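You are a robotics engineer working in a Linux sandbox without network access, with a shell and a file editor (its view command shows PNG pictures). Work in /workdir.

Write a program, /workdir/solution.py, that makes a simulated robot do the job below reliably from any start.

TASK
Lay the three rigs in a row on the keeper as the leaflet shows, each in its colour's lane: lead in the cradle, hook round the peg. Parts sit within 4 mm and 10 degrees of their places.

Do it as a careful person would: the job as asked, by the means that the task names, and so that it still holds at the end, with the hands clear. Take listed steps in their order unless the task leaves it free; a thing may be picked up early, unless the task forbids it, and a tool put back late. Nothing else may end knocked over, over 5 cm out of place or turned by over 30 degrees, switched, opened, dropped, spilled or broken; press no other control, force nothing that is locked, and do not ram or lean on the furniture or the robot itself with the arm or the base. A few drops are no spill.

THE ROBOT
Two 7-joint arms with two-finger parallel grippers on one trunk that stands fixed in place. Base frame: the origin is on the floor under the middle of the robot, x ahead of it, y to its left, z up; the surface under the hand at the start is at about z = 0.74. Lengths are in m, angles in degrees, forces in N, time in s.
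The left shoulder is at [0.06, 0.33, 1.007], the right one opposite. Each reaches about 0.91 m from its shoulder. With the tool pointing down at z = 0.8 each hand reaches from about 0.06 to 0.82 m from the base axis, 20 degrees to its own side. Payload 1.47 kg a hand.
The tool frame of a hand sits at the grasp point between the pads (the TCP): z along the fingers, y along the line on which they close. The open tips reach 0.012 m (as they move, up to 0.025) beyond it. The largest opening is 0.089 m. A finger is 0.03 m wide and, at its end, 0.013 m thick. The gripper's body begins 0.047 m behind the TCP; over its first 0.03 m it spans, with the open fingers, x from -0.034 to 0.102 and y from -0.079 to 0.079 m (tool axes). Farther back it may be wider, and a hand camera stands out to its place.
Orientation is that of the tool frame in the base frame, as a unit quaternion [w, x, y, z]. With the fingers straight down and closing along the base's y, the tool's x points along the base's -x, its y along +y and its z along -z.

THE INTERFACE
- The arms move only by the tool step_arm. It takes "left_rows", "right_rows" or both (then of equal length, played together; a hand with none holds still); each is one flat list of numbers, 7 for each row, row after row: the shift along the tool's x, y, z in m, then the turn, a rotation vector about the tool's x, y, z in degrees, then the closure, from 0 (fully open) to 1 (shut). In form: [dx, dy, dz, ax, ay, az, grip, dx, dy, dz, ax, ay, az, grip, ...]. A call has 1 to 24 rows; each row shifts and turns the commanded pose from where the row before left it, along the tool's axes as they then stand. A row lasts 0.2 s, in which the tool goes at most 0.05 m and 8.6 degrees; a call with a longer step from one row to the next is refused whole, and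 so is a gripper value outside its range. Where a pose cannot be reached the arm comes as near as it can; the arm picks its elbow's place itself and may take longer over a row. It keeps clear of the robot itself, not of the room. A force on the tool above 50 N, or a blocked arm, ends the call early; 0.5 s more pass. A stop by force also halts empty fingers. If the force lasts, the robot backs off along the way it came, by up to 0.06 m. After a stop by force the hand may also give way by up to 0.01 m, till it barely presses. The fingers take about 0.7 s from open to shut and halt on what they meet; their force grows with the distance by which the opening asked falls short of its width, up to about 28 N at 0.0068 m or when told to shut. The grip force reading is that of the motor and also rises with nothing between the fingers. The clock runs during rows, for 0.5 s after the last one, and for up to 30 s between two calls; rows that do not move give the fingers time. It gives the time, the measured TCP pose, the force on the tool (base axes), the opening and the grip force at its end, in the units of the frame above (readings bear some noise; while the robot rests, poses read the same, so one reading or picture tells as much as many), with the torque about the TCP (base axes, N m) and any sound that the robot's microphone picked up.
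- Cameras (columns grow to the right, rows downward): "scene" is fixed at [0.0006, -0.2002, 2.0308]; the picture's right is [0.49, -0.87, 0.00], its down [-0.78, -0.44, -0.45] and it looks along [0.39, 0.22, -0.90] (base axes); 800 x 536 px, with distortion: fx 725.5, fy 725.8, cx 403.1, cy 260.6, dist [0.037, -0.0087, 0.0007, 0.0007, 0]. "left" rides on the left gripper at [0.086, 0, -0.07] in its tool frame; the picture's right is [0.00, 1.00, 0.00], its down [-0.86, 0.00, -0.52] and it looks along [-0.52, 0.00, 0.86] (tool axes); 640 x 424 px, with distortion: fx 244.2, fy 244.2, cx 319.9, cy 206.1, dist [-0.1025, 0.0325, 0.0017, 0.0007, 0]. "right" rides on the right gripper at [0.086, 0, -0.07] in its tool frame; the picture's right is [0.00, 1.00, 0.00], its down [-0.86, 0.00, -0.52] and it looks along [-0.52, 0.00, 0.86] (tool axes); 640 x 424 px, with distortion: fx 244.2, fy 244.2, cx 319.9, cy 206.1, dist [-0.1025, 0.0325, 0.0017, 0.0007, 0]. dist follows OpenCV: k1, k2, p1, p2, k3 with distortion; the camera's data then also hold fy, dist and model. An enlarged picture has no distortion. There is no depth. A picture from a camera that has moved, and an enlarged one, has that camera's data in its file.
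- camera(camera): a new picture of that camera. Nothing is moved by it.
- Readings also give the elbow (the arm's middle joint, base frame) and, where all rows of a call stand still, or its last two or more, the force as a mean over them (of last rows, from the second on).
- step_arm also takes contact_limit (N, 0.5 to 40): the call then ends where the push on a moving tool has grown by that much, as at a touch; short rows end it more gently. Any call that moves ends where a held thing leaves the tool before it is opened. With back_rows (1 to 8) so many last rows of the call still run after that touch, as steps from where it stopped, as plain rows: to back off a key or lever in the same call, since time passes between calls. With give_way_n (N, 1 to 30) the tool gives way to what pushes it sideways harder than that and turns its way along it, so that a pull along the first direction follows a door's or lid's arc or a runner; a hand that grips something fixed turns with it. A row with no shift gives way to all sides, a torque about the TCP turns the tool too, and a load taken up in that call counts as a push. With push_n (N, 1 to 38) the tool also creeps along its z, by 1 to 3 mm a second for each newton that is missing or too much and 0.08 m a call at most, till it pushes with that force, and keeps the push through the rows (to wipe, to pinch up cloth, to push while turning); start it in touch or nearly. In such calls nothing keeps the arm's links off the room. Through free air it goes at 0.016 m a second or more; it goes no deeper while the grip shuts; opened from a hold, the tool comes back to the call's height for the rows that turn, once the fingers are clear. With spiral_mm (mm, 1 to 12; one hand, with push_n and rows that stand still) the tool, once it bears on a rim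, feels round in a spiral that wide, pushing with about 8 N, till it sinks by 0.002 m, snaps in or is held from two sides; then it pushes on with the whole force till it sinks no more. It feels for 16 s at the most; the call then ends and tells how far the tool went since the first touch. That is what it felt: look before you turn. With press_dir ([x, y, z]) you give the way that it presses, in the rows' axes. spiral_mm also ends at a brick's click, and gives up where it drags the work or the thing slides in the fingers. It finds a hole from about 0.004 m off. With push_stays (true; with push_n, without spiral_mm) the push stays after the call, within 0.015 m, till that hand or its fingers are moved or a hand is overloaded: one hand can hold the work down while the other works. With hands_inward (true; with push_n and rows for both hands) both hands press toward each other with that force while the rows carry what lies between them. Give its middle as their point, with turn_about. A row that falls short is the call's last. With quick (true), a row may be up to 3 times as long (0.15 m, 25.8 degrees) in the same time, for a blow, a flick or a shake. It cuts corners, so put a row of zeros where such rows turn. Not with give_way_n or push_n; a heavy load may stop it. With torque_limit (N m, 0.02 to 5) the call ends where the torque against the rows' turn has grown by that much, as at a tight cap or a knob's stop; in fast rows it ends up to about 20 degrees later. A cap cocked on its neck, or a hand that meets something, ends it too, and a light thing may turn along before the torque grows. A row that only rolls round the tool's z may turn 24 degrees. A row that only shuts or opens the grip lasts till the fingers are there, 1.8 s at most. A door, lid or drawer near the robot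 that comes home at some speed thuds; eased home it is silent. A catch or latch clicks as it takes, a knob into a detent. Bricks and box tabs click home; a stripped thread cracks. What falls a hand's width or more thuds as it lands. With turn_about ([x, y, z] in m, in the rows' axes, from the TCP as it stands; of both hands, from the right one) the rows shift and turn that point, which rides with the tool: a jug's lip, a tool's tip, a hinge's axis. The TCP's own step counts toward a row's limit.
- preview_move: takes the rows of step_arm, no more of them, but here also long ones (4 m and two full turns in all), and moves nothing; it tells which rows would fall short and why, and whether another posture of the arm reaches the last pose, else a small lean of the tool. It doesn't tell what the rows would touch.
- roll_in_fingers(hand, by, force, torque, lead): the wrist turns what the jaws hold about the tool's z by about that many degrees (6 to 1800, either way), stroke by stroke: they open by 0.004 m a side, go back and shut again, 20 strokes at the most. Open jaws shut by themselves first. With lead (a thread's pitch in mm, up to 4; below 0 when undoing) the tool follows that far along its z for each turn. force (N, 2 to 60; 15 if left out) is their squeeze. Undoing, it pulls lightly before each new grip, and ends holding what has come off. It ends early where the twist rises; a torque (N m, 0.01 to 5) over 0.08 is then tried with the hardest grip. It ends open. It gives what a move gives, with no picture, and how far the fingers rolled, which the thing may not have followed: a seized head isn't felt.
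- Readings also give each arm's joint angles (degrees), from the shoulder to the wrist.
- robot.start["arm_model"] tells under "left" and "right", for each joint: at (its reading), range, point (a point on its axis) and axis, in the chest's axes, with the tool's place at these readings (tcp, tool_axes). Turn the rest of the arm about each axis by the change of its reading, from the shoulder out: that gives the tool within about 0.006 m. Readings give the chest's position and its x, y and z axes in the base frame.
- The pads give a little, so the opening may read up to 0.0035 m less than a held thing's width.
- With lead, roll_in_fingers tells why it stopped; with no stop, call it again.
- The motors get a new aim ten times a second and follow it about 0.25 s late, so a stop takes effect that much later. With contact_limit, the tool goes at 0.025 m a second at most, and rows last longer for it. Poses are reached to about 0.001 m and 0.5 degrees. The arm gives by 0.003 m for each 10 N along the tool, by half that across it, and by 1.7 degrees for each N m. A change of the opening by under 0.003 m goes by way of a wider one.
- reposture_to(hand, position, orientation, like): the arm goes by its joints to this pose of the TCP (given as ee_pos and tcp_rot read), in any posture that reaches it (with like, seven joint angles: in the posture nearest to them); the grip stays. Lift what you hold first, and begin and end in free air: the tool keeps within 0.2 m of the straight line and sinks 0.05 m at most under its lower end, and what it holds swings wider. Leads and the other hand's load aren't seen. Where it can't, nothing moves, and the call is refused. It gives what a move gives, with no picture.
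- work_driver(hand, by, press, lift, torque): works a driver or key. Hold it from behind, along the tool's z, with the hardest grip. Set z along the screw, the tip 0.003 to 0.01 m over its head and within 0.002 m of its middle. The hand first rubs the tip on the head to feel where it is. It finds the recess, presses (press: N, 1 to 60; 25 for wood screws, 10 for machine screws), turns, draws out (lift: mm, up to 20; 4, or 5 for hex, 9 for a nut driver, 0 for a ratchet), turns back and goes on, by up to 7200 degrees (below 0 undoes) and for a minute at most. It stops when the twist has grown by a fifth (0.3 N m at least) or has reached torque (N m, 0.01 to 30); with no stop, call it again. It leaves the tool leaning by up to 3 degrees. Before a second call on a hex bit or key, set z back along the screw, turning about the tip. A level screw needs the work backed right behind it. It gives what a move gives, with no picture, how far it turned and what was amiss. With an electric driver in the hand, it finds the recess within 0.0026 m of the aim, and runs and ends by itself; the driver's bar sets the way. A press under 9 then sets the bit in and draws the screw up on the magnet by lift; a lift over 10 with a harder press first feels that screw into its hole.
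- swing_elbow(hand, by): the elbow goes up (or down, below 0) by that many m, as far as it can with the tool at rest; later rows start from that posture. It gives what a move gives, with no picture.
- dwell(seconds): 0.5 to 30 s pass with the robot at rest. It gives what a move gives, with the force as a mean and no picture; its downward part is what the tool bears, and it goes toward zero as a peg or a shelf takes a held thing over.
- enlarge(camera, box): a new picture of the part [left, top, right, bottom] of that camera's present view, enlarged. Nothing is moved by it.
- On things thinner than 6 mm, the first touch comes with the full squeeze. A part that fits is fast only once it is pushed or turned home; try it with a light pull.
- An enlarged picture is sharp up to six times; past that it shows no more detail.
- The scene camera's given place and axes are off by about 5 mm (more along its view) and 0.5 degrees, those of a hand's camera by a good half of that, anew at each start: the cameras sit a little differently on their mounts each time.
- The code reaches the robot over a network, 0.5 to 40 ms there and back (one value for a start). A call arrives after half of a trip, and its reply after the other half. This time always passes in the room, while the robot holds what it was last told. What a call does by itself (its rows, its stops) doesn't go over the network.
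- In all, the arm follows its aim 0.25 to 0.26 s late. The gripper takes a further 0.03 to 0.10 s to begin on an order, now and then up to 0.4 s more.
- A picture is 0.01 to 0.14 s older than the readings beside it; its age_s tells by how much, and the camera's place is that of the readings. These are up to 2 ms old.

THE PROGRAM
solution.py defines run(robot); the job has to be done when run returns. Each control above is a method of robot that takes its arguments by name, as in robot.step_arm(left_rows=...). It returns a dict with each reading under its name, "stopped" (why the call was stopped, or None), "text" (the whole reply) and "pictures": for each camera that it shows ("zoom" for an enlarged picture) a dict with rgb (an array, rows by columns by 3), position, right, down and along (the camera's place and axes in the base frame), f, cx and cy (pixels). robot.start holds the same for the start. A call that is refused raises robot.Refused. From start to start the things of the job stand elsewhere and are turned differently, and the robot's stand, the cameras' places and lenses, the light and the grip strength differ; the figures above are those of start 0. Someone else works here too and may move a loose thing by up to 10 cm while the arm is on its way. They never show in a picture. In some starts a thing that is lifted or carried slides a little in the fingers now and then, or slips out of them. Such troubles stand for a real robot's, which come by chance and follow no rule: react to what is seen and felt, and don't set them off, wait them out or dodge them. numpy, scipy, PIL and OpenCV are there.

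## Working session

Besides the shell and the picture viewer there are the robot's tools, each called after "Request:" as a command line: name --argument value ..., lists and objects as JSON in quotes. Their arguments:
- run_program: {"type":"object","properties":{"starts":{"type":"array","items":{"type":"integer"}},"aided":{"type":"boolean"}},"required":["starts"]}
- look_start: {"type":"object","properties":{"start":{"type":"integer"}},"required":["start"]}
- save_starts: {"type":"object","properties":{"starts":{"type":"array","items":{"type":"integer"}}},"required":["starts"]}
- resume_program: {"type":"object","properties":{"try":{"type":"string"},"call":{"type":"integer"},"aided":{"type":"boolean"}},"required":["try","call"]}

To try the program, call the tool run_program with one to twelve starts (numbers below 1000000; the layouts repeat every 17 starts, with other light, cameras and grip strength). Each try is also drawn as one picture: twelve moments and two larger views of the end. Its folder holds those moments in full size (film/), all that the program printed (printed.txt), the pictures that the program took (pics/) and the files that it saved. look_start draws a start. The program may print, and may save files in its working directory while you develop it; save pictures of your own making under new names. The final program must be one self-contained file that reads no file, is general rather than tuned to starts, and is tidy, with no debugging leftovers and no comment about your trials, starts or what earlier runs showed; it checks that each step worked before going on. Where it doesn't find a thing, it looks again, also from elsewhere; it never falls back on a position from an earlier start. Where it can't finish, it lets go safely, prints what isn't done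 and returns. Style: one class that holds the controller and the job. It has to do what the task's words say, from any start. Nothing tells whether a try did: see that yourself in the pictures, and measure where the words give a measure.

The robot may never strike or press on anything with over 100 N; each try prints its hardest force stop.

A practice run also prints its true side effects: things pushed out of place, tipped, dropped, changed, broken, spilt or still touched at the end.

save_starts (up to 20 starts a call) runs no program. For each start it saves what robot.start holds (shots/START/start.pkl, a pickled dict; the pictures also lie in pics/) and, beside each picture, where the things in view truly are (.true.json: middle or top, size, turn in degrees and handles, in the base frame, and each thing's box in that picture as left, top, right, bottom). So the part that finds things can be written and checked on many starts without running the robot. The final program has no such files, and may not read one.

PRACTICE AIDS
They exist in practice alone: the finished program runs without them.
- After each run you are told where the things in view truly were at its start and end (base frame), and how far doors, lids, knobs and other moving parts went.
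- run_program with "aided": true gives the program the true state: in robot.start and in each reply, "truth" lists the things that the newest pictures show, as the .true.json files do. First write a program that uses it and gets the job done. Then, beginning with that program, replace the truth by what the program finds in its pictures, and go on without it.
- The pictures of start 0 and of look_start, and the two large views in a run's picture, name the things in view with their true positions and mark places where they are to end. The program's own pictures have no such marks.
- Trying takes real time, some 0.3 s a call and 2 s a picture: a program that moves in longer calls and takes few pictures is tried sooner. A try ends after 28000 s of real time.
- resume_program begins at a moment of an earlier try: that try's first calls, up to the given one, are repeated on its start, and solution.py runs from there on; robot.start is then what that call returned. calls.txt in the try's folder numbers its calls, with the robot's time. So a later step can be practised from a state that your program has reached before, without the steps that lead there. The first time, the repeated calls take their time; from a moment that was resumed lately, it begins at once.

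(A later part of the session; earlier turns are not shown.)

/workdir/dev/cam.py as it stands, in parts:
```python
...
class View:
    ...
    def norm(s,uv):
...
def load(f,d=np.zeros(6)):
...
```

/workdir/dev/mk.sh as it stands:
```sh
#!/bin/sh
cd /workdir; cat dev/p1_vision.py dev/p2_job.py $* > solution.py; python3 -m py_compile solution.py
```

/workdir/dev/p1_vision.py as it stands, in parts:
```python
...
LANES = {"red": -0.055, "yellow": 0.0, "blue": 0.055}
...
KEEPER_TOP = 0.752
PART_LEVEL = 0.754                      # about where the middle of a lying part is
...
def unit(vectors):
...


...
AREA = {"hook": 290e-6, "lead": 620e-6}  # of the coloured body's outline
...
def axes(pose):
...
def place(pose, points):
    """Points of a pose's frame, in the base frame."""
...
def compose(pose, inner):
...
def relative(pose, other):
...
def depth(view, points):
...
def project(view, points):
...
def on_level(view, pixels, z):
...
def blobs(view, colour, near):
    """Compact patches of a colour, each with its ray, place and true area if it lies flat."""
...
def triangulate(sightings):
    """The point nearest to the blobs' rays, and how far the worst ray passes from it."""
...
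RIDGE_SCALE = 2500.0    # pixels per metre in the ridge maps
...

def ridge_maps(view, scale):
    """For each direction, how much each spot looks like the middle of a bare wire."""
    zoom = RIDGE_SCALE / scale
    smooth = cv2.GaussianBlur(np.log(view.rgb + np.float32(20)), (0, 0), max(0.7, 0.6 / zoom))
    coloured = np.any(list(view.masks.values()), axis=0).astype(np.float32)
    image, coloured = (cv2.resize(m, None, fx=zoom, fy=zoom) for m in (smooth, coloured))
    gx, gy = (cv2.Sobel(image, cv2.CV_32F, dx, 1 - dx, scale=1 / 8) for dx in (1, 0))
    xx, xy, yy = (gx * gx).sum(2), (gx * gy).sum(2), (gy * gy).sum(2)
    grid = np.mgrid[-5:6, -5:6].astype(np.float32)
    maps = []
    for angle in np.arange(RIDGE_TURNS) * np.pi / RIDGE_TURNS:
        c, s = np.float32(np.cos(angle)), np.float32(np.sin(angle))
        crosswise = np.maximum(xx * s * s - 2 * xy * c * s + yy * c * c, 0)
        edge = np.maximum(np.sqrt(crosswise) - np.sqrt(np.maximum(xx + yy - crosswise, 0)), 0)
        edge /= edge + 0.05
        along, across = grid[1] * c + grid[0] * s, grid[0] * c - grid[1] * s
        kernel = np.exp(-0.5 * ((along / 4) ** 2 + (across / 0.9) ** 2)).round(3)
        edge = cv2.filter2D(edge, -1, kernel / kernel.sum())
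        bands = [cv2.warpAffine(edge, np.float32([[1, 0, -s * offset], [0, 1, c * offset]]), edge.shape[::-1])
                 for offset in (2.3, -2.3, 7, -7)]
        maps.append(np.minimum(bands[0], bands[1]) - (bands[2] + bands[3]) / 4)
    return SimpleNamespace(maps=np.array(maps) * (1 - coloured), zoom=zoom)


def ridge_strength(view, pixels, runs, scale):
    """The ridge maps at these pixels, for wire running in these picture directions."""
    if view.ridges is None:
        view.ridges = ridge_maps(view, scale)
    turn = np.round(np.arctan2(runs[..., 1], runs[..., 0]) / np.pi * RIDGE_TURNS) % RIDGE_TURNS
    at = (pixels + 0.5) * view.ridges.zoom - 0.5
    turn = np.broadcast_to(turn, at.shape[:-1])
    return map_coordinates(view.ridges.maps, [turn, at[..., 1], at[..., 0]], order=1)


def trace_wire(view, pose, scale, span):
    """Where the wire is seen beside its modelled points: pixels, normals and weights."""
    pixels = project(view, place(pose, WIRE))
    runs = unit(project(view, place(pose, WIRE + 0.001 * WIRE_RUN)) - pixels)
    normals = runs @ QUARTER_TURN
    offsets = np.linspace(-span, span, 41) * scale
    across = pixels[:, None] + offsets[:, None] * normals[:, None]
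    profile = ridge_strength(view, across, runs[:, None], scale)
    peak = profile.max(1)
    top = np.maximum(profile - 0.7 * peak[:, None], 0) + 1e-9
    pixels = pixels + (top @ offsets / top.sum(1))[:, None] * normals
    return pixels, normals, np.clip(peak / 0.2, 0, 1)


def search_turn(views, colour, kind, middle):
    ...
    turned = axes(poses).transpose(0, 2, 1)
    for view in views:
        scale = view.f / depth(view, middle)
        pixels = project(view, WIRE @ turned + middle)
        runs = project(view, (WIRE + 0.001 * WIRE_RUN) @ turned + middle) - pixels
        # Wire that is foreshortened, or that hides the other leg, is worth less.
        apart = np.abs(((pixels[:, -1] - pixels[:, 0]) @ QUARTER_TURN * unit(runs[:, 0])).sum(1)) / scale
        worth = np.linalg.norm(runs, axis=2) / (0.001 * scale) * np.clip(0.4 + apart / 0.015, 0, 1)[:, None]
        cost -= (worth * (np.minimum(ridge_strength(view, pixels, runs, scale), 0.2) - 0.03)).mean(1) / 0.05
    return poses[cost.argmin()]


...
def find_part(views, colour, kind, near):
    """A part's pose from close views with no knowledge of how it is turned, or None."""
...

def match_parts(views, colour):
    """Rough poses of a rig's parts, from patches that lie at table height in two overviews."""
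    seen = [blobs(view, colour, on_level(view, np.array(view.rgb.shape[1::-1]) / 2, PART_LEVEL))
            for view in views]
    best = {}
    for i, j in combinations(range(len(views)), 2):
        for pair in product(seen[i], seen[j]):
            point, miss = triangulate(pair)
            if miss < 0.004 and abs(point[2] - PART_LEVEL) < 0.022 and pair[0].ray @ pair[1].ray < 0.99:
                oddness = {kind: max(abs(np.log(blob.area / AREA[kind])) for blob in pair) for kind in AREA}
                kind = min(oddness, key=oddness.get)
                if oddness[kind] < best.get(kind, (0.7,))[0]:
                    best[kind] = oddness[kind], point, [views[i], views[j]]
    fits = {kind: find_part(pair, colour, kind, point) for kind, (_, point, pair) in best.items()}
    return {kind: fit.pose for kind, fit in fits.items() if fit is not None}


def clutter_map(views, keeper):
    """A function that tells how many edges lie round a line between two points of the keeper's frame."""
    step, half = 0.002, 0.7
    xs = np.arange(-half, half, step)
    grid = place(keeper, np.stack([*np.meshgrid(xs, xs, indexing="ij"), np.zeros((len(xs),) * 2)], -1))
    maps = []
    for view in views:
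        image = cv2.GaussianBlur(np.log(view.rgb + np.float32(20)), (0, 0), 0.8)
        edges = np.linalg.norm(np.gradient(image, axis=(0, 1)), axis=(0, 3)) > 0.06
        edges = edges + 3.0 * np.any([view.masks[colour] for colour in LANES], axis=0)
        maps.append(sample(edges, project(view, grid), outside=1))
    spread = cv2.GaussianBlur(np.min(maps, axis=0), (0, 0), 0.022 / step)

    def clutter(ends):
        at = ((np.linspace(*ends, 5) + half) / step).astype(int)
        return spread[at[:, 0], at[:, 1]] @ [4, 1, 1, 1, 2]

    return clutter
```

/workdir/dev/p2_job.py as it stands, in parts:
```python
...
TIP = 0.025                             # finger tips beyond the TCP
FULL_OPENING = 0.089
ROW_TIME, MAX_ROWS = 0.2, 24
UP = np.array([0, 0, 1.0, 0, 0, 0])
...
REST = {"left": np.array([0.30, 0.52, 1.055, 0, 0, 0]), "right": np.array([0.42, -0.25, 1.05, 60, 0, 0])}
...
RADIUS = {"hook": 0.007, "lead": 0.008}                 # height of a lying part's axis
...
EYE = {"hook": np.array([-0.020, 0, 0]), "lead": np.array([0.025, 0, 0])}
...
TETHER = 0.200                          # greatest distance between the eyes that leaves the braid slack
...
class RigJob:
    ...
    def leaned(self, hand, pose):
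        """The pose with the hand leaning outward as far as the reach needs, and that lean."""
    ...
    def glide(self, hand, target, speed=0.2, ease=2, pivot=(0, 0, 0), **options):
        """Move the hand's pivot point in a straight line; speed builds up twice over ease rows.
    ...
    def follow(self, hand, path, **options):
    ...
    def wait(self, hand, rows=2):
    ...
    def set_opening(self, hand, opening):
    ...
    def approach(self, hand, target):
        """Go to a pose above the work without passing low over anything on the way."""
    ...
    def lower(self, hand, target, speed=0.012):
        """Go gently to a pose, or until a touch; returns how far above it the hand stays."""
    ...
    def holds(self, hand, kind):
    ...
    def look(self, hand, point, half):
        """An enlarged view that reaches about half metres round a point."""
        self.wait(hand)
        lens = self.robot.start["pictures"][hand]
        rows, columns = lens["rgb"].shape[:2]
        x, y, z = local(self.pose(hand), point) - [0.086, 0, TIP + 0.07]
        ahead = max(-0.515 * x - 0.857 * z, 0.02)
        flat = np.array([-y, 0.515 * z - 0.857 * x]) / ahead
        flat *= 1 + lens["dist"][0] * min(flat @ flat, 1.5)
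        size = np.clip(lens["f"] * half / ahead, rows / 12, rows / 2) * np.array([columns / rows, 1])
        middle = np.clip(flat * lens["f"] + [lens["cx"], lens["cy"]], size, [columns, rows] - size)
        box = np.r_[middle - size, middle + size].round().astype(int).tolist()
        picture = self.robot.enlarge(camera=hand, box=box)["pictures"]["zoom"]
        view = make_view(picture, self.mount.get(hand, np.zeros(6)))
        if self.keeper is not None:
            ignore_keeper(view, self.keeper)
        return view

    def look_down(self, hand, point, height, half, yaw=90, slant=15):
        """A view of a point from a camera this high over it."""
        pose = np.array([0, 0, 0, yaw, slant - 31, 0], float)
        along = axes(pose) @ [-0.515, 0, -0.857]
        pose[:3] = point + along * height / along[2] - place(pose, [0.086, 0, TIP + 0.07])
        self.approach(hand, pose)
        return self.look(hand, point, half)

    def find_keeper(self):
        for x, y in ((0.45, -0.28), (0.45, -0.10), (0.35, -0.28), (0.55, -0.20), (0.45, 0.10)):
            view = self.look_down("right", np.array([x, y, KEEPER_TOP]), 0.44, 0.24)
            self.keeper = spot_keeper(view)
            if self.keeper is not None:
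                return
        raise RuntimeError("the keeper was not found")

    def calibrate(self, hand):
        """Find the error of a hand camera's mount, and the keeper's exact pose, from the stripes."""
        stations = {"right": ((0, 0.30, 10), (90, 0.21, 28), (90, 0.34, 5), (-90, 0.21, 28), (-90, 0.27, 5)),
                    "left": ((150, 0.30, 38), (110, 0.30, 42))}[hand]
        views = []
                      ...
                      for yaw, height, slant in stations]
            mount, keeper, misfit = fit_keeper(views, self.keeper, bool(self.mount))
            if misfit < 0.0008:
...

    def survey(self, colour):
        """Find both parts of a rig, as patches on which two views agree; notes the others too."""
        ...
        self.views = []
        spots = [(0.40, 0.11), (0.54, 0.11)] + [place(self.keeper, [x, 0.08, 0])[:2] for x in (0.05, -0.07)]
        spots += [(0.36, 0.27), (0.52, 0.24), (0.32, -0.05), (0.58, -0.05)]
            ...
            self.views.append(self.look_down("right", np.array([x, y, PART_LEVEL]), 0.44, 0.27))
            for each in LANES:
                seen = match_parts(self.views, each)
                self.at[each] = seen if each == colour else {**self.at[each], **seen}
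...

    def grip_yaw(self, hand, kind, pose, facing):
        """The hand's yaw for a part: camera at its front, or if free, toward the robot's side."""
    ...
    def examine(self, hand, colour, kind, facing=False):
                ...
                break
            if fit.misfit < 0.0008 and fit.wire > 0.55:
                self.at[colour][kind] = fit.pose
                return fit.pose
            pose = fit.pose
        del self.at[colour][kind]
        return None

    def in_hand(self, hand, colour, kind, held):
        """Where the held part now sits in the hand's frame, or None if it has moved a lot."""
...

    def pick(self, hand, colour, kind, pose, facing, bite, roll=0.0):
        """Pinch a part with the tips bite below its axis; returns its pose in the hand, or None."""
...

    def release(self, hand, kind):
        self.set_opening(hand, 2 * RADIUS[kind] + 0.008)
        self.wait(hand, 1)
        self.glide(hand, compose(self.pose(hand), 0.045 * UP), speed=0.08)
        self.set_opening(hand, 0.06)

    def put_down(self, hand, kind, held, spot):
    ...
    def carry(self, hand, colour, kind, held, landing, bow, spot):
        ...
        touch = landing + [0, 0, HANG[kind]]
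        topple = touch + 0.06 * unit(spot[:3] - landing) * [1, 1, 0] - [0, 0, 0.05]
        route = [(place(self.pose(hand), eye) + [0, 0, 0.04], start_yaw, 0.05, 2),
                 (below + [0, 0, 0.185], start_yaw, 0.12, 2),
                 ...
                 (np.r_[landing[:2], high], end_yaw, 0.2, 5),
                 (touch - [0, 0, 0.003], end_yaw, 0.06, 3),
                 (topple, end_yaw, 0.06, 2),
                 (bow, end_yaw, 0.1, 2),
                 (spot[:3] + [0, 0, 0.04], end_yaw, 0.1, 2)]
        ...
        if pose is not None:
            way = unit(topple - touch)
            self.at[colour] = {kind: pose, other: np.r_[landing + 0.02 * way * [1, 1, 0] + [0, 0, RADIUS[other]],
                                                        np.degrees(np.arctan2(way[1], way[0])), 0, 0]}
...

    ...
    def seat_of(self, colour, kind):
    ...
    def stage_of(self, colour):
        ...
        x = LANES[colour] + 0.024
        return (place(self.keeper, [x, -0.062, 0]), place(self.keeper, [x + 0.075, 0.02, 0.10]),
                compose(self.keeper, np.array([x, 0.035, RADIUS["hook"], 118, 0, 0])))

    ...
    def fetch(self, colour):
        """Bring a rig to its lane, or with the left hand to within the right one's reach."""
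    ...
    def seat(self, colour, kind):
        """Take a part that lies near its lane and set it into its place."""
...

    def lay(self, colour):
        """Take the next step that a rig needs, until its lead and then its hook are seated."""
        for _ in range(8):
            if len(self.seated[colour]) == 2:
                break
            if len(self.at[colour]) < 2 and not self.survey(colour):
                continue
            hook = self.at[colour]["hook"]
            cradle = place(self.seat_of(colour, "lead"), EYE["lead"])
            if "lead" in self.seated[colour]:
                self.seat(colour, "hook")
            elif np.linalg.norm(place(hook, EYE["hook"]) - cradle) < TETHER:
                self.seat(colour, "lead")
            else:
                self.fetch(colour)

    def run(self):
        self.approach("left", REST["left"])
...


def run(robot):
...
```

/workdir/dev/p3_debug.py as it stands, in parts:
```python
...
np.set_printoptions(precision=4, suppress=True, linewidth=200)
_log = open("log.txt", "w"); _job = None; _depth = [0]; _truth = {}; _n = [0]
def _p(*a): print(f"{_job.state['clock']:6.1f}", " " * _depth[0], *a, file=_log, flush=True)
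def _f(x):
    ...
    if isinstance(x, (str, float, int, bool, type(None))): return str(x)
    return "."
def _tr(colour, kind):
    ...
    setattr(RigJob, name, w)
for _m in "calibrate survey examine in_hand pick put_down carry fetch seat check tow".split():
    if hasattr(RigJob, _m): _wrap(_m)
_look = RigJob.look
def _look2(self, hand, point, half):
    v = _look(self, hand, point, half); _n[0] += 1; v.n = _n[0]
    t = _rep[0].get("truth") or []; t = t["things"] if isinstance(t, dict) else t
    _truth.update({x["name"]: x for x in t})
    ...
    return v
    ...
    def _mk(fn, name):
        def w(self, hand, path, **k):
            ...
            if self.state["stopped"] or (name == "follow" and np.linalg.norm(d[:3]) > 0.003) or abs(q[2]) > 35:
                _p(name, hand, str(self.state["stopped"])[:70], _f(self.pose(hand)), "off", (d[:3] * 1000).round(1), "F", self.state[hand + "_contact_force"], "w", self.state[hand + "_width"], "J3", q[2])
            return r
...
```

View /tmp/m.png

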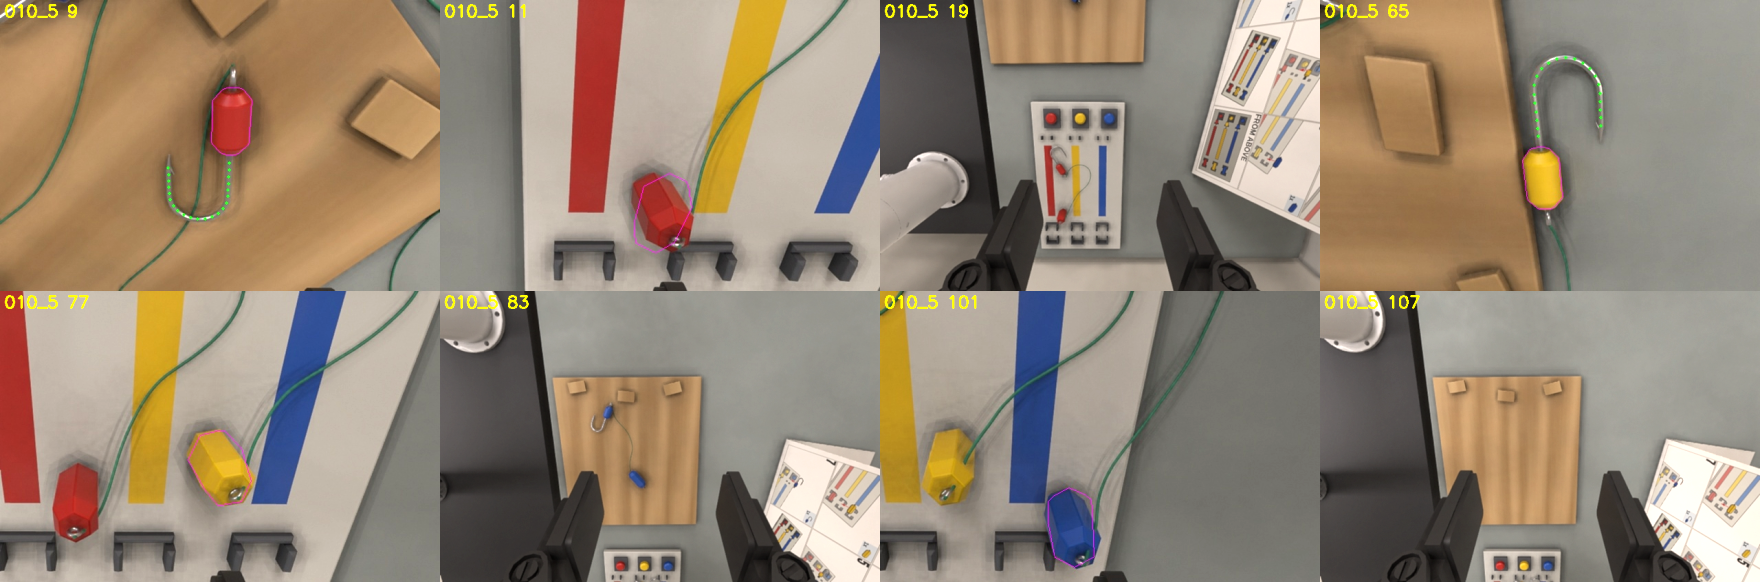

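```bash
cd /workdir; python3 - <<'E'
import pickle
last={}
for n in range(1,155):
    t=pickle.load(open(f'runs/010_start5/v{n:03d}.pkl','rb'))[3]
    for x in t:
        if 'hook' in x['name']:
            k=(tuple(x['centre']),x['yaw'],x['tilt']); l=last.get(x['name'])
            if l is None or abs(l[1]-k[1])>3 or max(abs(a-b) for a,b in zip(l[0],k[0]))>.004: print(n,x['name'],k); last[x['name']]=k
E
python3 - <<'E'
s=open('/workdir/dev/p1_vision.py').read()
a=s.index("def ridge_maps"); b=s.index("    gx, gy = (cv2.Sobel")
s=s[:a]+'''def ridge_maps(view, middle):
    """For each direction, how much each spot round a hook looks like the middle of a bare wire."""
    zoom = RIDGE_SCALE * depth(view, middle) / view.f
    size = int(0.14 * RIDGE_SCALE)
    shift = size / 2 - project(view, middle) * zoom
    smooth = cv2.GaussianBlur(np.log(view.rgb + np.float32(20)), (0, 0), max(0.7, 0.6 / zoom))
    coloured = np.any(list(view.masks.values()), axis=0).astype(np.float32)
    image, coloured = (cv2.warpAffine(source, np.c_[zoom * np.eye(2), shift], (size, size),
                                      borderMode=cv2.BORDER_REPLICATE) for source in (smooth, coloured))
'''+s[b:]
s=s.replace("return SimpleNamespace(maps=np.array(maps) * (1 - coloured), zoom=zoom)","return SimpleNamespace(maps=np.array(maps) * (1 - coloured), zoom=zoom, shift=shift, middle=middle)")
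s=s.replace("def ridge_strength(view, pixels, runs, scale):","def ridge_strength(view, middle, pixels, runs):")
s=s.replace('''    if view.ridges is None:
        view.ridges = ridge_maps(view, scale)
''','''    if view.ridges is None or np.linalg.norm(view.ridges.middle - middle) > 0.012:
        view.ridges = ridge_maps(view, middle)
''')
s=s.replace("at = (pixels + 0.5) * view.ridges.zoom - 0.5","at = pixels * view.ridges.zoom + view.ridges.shift")
s=s.replace("ridge_strength(view, across, runs[:, None], scale)","ridge_strength(view, pose[:3], across, runs[:, None])")
s=s.replace("ridge_strength(view, pixels, runs, scale), 0.2)","ridge_strength(view, middle, pixels, runs), 0.2)")
a=s.index("def match_parts"); b=s.index("def clutter_map")
s=s[:a]+'''def match_parts(views, colour):
    """Rough poses of a rig's parts, from patches that lie at table height in two overviews."""
    seen = [blobs(view, colour, on_level(view, np.array(view.rgb.shape[1::-1]) / 2, PART_LEVEL))
            for view in views]
    patches = []
    for i, j in combinations(range(len(views)), 2):
        for pair in product(seen[i], seen[j]):
            point, miss = triangulate(pair)
            small, large = sorted(blob.area for blob in pair)
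            if (miss < 0.004 and -0.02 < point[2] - PART_LEVEL < 0.028 and pair[0].ray @ pair[1].ray < 0.99
                    and small > AREA["hook"] / 2 and large < 2 * min(small, AREA["lead"])
                    and all(np.linalg.norm(point - patch.point) > 0.012 for patch in patches)):
                patches.append(SimpleNamespace(point=point, area=large, views=[views[i], views[j]]))
    found, best = {}, 0.3
    for patch in patches:
        fit = find_part(patch.views, colour, "hook", patch.point) if patch.area < 1.6 * AREA["hook"] else None
        if fit is not None and fit.wire > best:
            found["hook"], best = fit.pose, fit.wire
    others = [p for p in patches if "hook" not in found or np.linalg.norm(p.point - found["hook"][:3]) > 0.012]
    if others:
        patch = min(others, key=lambda patch: abs(np.log(patch.area / AREA["lead"])))
        fit = find_part(patch.views, colour, "lead", patch.point)
        found["lead"] = np.r_[patch.point, 0, 0, 0] if fit is None else fit.pose
    return found


'''+s[b:]
open('/workdir/dev/p1_vision.py','w').write(s)

s=open('/workdir/dev/p2_job.py').read()
a=s.index("    def look_down"); b=s.index("            self.keeper = spot_keeper")
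s=s[:a]+'''    def look_down(self, hand, point, half, offset, yaw=90, pitch=-15):
        """A view of a point from a camera at this offset from it."""
        pose = np.array([0, 0, 0, yaw, pitch, 0], float)
        pose[:3] = point + offset - place(pose, CAMERA)
        self.closure[hand] = 0.0
        self.approach(hand, pose)
        return self.look(hand, point, half)

    def find_keeper(self):
        for x, y in ((0.45, -0.28), (0.45, -0.10), (0.35, -0.28), (0.55, -0.20), (0.45, 0.10)):
            view = self.look_down("right", np.array([x, y, KEEPER_TOP]), 0.24, (0, 0.11, 0.44))
'''+s[b:]
s=s.replace("- [0.086, 0, TIP + 0.07]\n","- CAMERA\n").replace("FULL_OPENING = 0.089","CAMERA = np.array([0.086, 0, TIP + 0.07])  # in the hand's frame\nFULL_OPENING = 0.089")
a=s.index("        stations = {"); b=s.index("            mount, keeper, misfit =")
s=s[:a]+'''        stations = {"right": (((0, 0.03, 0.34), 90, -26), ((0, 0.11, 0.21), 90, -3), ((0.05, 0, 0.30), 0, -21),
                              ((0, -0.11, 0.21), -90, -3), ((0, -0.02, 0.27), -90, -26)),
                    "left": (((-0.08, 0.22, 0.30), 110, 3), ((-0.04, 0.24, 0.36), 70, 0))}[hand]
        views = []
        for _ in range(2):
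            views += [self.look_down(hand, self.keeper[:3], 0.10, *station) for station in stations]
'''+s[b:]
a=s.index("        spots = [(0.40, 0.11)"); b=s.index("            for each in LANES:\n                seen")
s=s[:a]+'''        spots = [(-0.06, 0.41), (0.06, 0.41), (0.06, 0.10), (-0.06, 0.10),
                 (-0.10, 0.55), (0.02, 0.55), (0.10, 0.28), (-0.04, 0.28)]
        for x, y in spots:
            self.views.append(self.look_down("right", place(self.keeper, [x, y, 0]), 0.25, (0, 0.02, 0.46)))
'''+s[b:]
a=s.index("    def pick("); b=s.index("    def release(")
s=s[:a]+'''    def feel(self, hand):
        """Press a little on what the finger tips stand on; returns its place in the hand's frame."""
        pose = self.pose(hand)
        self.follow(hand, [pose - 0.0025 * UP])
        self.wait(hand, 3)
        force, torque = (np.array(self.state[hand + key]) @ axes(pose) for key in ("_contact_force", "_ft_torque"))
        self.follow(hand, [pose + 0.001 * UP])
        return np.array([-torque[1] - TIP * force[0], torque[0] - TIP * force[1]]) / max(force[2], 3.0)

    def pick(self, hand, colour, kind, pose, facing, bite, roll=0.0):
        """Pinch a part with the tips bite below its axis; returns its pose in the hand, or None.

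        Where a finger lands on something, the grip moves along the part, away from that, and the
        part is swept aside between the fingers.
        """
        yaw = self.grip_yaw(hand, kind, pose, facing)
        along = np.sign(np.cos(np.radians(yaw - pose[3])))
        pose, shift = pose.copy(), 0.0
        for _ in range(3):
            grip = np.r_[place(pose, [along * shift, 0, 0]), yaw, along * np.clip(pose[4], -12, 12) / 2, roll]
            grip = compose(self.leaned(hand, grip)[0], -bite * UP)
            self.closure[hand] = 1 - (2 * RADIUS[kind] + 0.016) / FULL_OPENING
            if not self.glide(hand, compose(grip, 0.02 * UP), speed=0.12):
                break
            reached = bite - self.lower(hand, grip)
            if reached > bite / 2:
                if self.state["stopped"]:
                    self.follow(hand, [self.pose(hand) + 0.0005 * UP])
                self.set_opening(hand, 0)
                self.wait(hand)
                if not self.holds(hand, kind):
                    break
                held = relative(self.pose(hand), pose)
                return np.r_[held[0], 0, held[2], 0 if along > 0 else 180, held[4:]]
            ahead, aside = self.feel(hand)
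            if abs(ahead) > 0.006:
                shift = -0.007 * np.sign(ahead)
            if abs(aside) > 0.008 and reached > -0.005:
                self.set_opening(hand, 2 * RADIUS[kind] + 0.002)
                before = self.pose(hand)
                sweep = [-0.004 * np.sign(ahead), -0.024 * np.sign(aside), 0]
                self.glide(hand, before + np.r_[place(np.r_[0, 0, 0, yaw, 0, 0], sweep), 0, 0, 0],
                           speed=0.025, ease=1, contact_limit=4)
                pose[:2] += (self.pose(hand) - before)[:2]
        self.release(hand, kind)
        return None

'''+s[b:]
s=s.replace('''        topple = touch + 0.06 * unit(spot[:3] - landing) * [1, 1, 0] - [0, 0, 0.05]
''','''        way = unit((spot[:3] - landing) * [1, 1, 0])
''').replace('''                 (touch - [0, 0, 0.003], end_yaw, 0.06, 3),
                 (topple, end_yaw, 0.06, 2),
''','''                 (touch, end_yaw, 0.06, 2),
                 (touch + 0.068 * way - [0, 0, 0.016], end_yaw, 0.05, 2),
''').replace("            way = unit(topple - touch)\n","").replace("landing + 0.02 * way * [1, 1, 0] +","landing + 0.03 * way +")
s=s.replace("[x, -0.062, 0]","[x, -0.064, 0]")
s=s.replace('''        self.glide(hand, compose(self.pose(hand), 0.045 * UP), speed=0.08)
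        self.set_opening(hand, 0.06)
''','''        self.glide(hand, compose(self.pose(hand), 0.045 * UP), speed=0.08)
        self.closure[hand] = 0.0
''')
s=s.replace('''            if fit.misfit < 0.0008 and fit.wire > 0.55:
''','''            if fit.misfit < 0.0008 and fit.wire > 0.55 and abs(fit.pose[4]) < 35:
''')
s=s.replace('''        del self.at[colour][kind]
        return None

    def in_hand''','''        self.at[colour].pop(kind)
        return None

    def in_hand''')
a=s.index("    def lay(self"); b=s.index("    def run(self")
s=s[:a]+'''    def lay(self, colour):
        """Take the next step that a rig needs, until its lead and then its hook are seated."""
        cradle = place(self.seat_of(colour, "lead"), EYE["lead"])
        failures = 0
        for _ in range(10):
            if len(self.seated[colour]) == 2:
                break
            if len(self.at[colour]) < 2 and not self.survey(colour):
                break
            near = np.linalg.norm(place(self.at[colour]["hook"], EYE["hook"]) - cradle) < TETHER
            if near and failures < 2:
                worked = self.seat(colour, "hook" if "lead" in self.seated[colour] else "lead")
            else:
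                worked = self.fetch(colour)
            failures = 0 if worked else failures + 1

'''+s[b:]
open('/workdir/dev/p2_job.py','w').write(s)
s=open('/workdir/dev/p3_debug.py').read()
s=s.replace('"calibrate survey','"feel calibrate survey').replace("    return \".\"","    if isinstance(x, np.ndarray) and x.size == 2: return str(x)\n    return \".\"")
s=s.replace("def _look2(self, hand, point, half):\n","def _look2(self, hand, point, half):\n    if self.state['clock'] > CAP: raise TimeoutError\n").replace("_log = open(","CAP = 620\n_log = open(")
s=s.replace('str(self.state["stopped"])[:70]','str(self.state["stopped"]).split(": ")[-1][:22]')
open('/workdir/dev/p3_debug.py','w').write(s)
E
python3 dev/t4.py; cat > dev/p4_red.py <<'E'
CAP = 330
def TEST(j):
    j.approach("left", REST["left"]); j.find_keeper(); j.calibrate("right")
    j.lay("red"); j.survey("blue")
E
dev/mk.sh dev/p3_debug.py dev/p4_red.py
```

```text
1 red beaded hook ((0.378, 0.147, 0.754), 139.0, 13)
1 yellow beaded hook ((0.349, 0.243, 0.745), 1.0, 13)
1 blue beaded hook ((0.287, 0.153, 0.754), 73.0, 13)
11 red beaded hook ((0.325, -0.283, 0.757), -59.0, 14)
67 yellow beaded hook ((0.349, 0.243, 0.745), -4.0, 13)
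71 yellow beaded hook ((0.337, 0.256, 0.745), -44.0, 14)
71 blue beaded hook ((0.286, 0.152, 0.754), 67.0, 14)
73 yellow beaded hook ((0.491, 0.237, 0.746), 12.0, 16)
77 red beaded hook ((0.322, -0.276, 0.757), -86.0, 14)
77 yellow beaded hook ((0.376, -0.276, 0.757), -82.0, 14)
78 red beaded hook ((0.322, -0.274, 0.757), -96.0, 14)
78 yellow beaded hook ((0.376, -0.273, 0.757), -94.0, 14)
79 red beaded hook ((0.326, -0.264, 0.757), -144.0, 14)
79 yellow beaded hook ((0.378, -0.265, 0.757), -119.0, 13)
80 red beaded hook ((0.327, -0.264, 0.757), -148.0, 14)
101 blue beaded hook ((0.434, -0.28, 0.757), -64.0, 14)
{'hook': array([  0.3741,   0.1613,   0.7583, 312.202 ,   4.4803,  28.6496]), 'lead': array([  0.4482,   0.0341,   0.7592,  -2.454 ,  -1.1958, -24.0689])} 0.9457098020000001
{'hook': array([  0.3616,   0.2313,   0.7487, 181.4927,  10.9567,  -5.1342]), 'lead': array([ 0.5241,  0.1293,  0.7495, 62.2616, -3.8088, -7.9604])} 0.7510590329999998
{'hook': array([  0.3   ,   0.1603,   0.7573, 252.5806,   4.3194,  11.2715])} 0.5291815049999999
326.9 (12, 350, 350)
```

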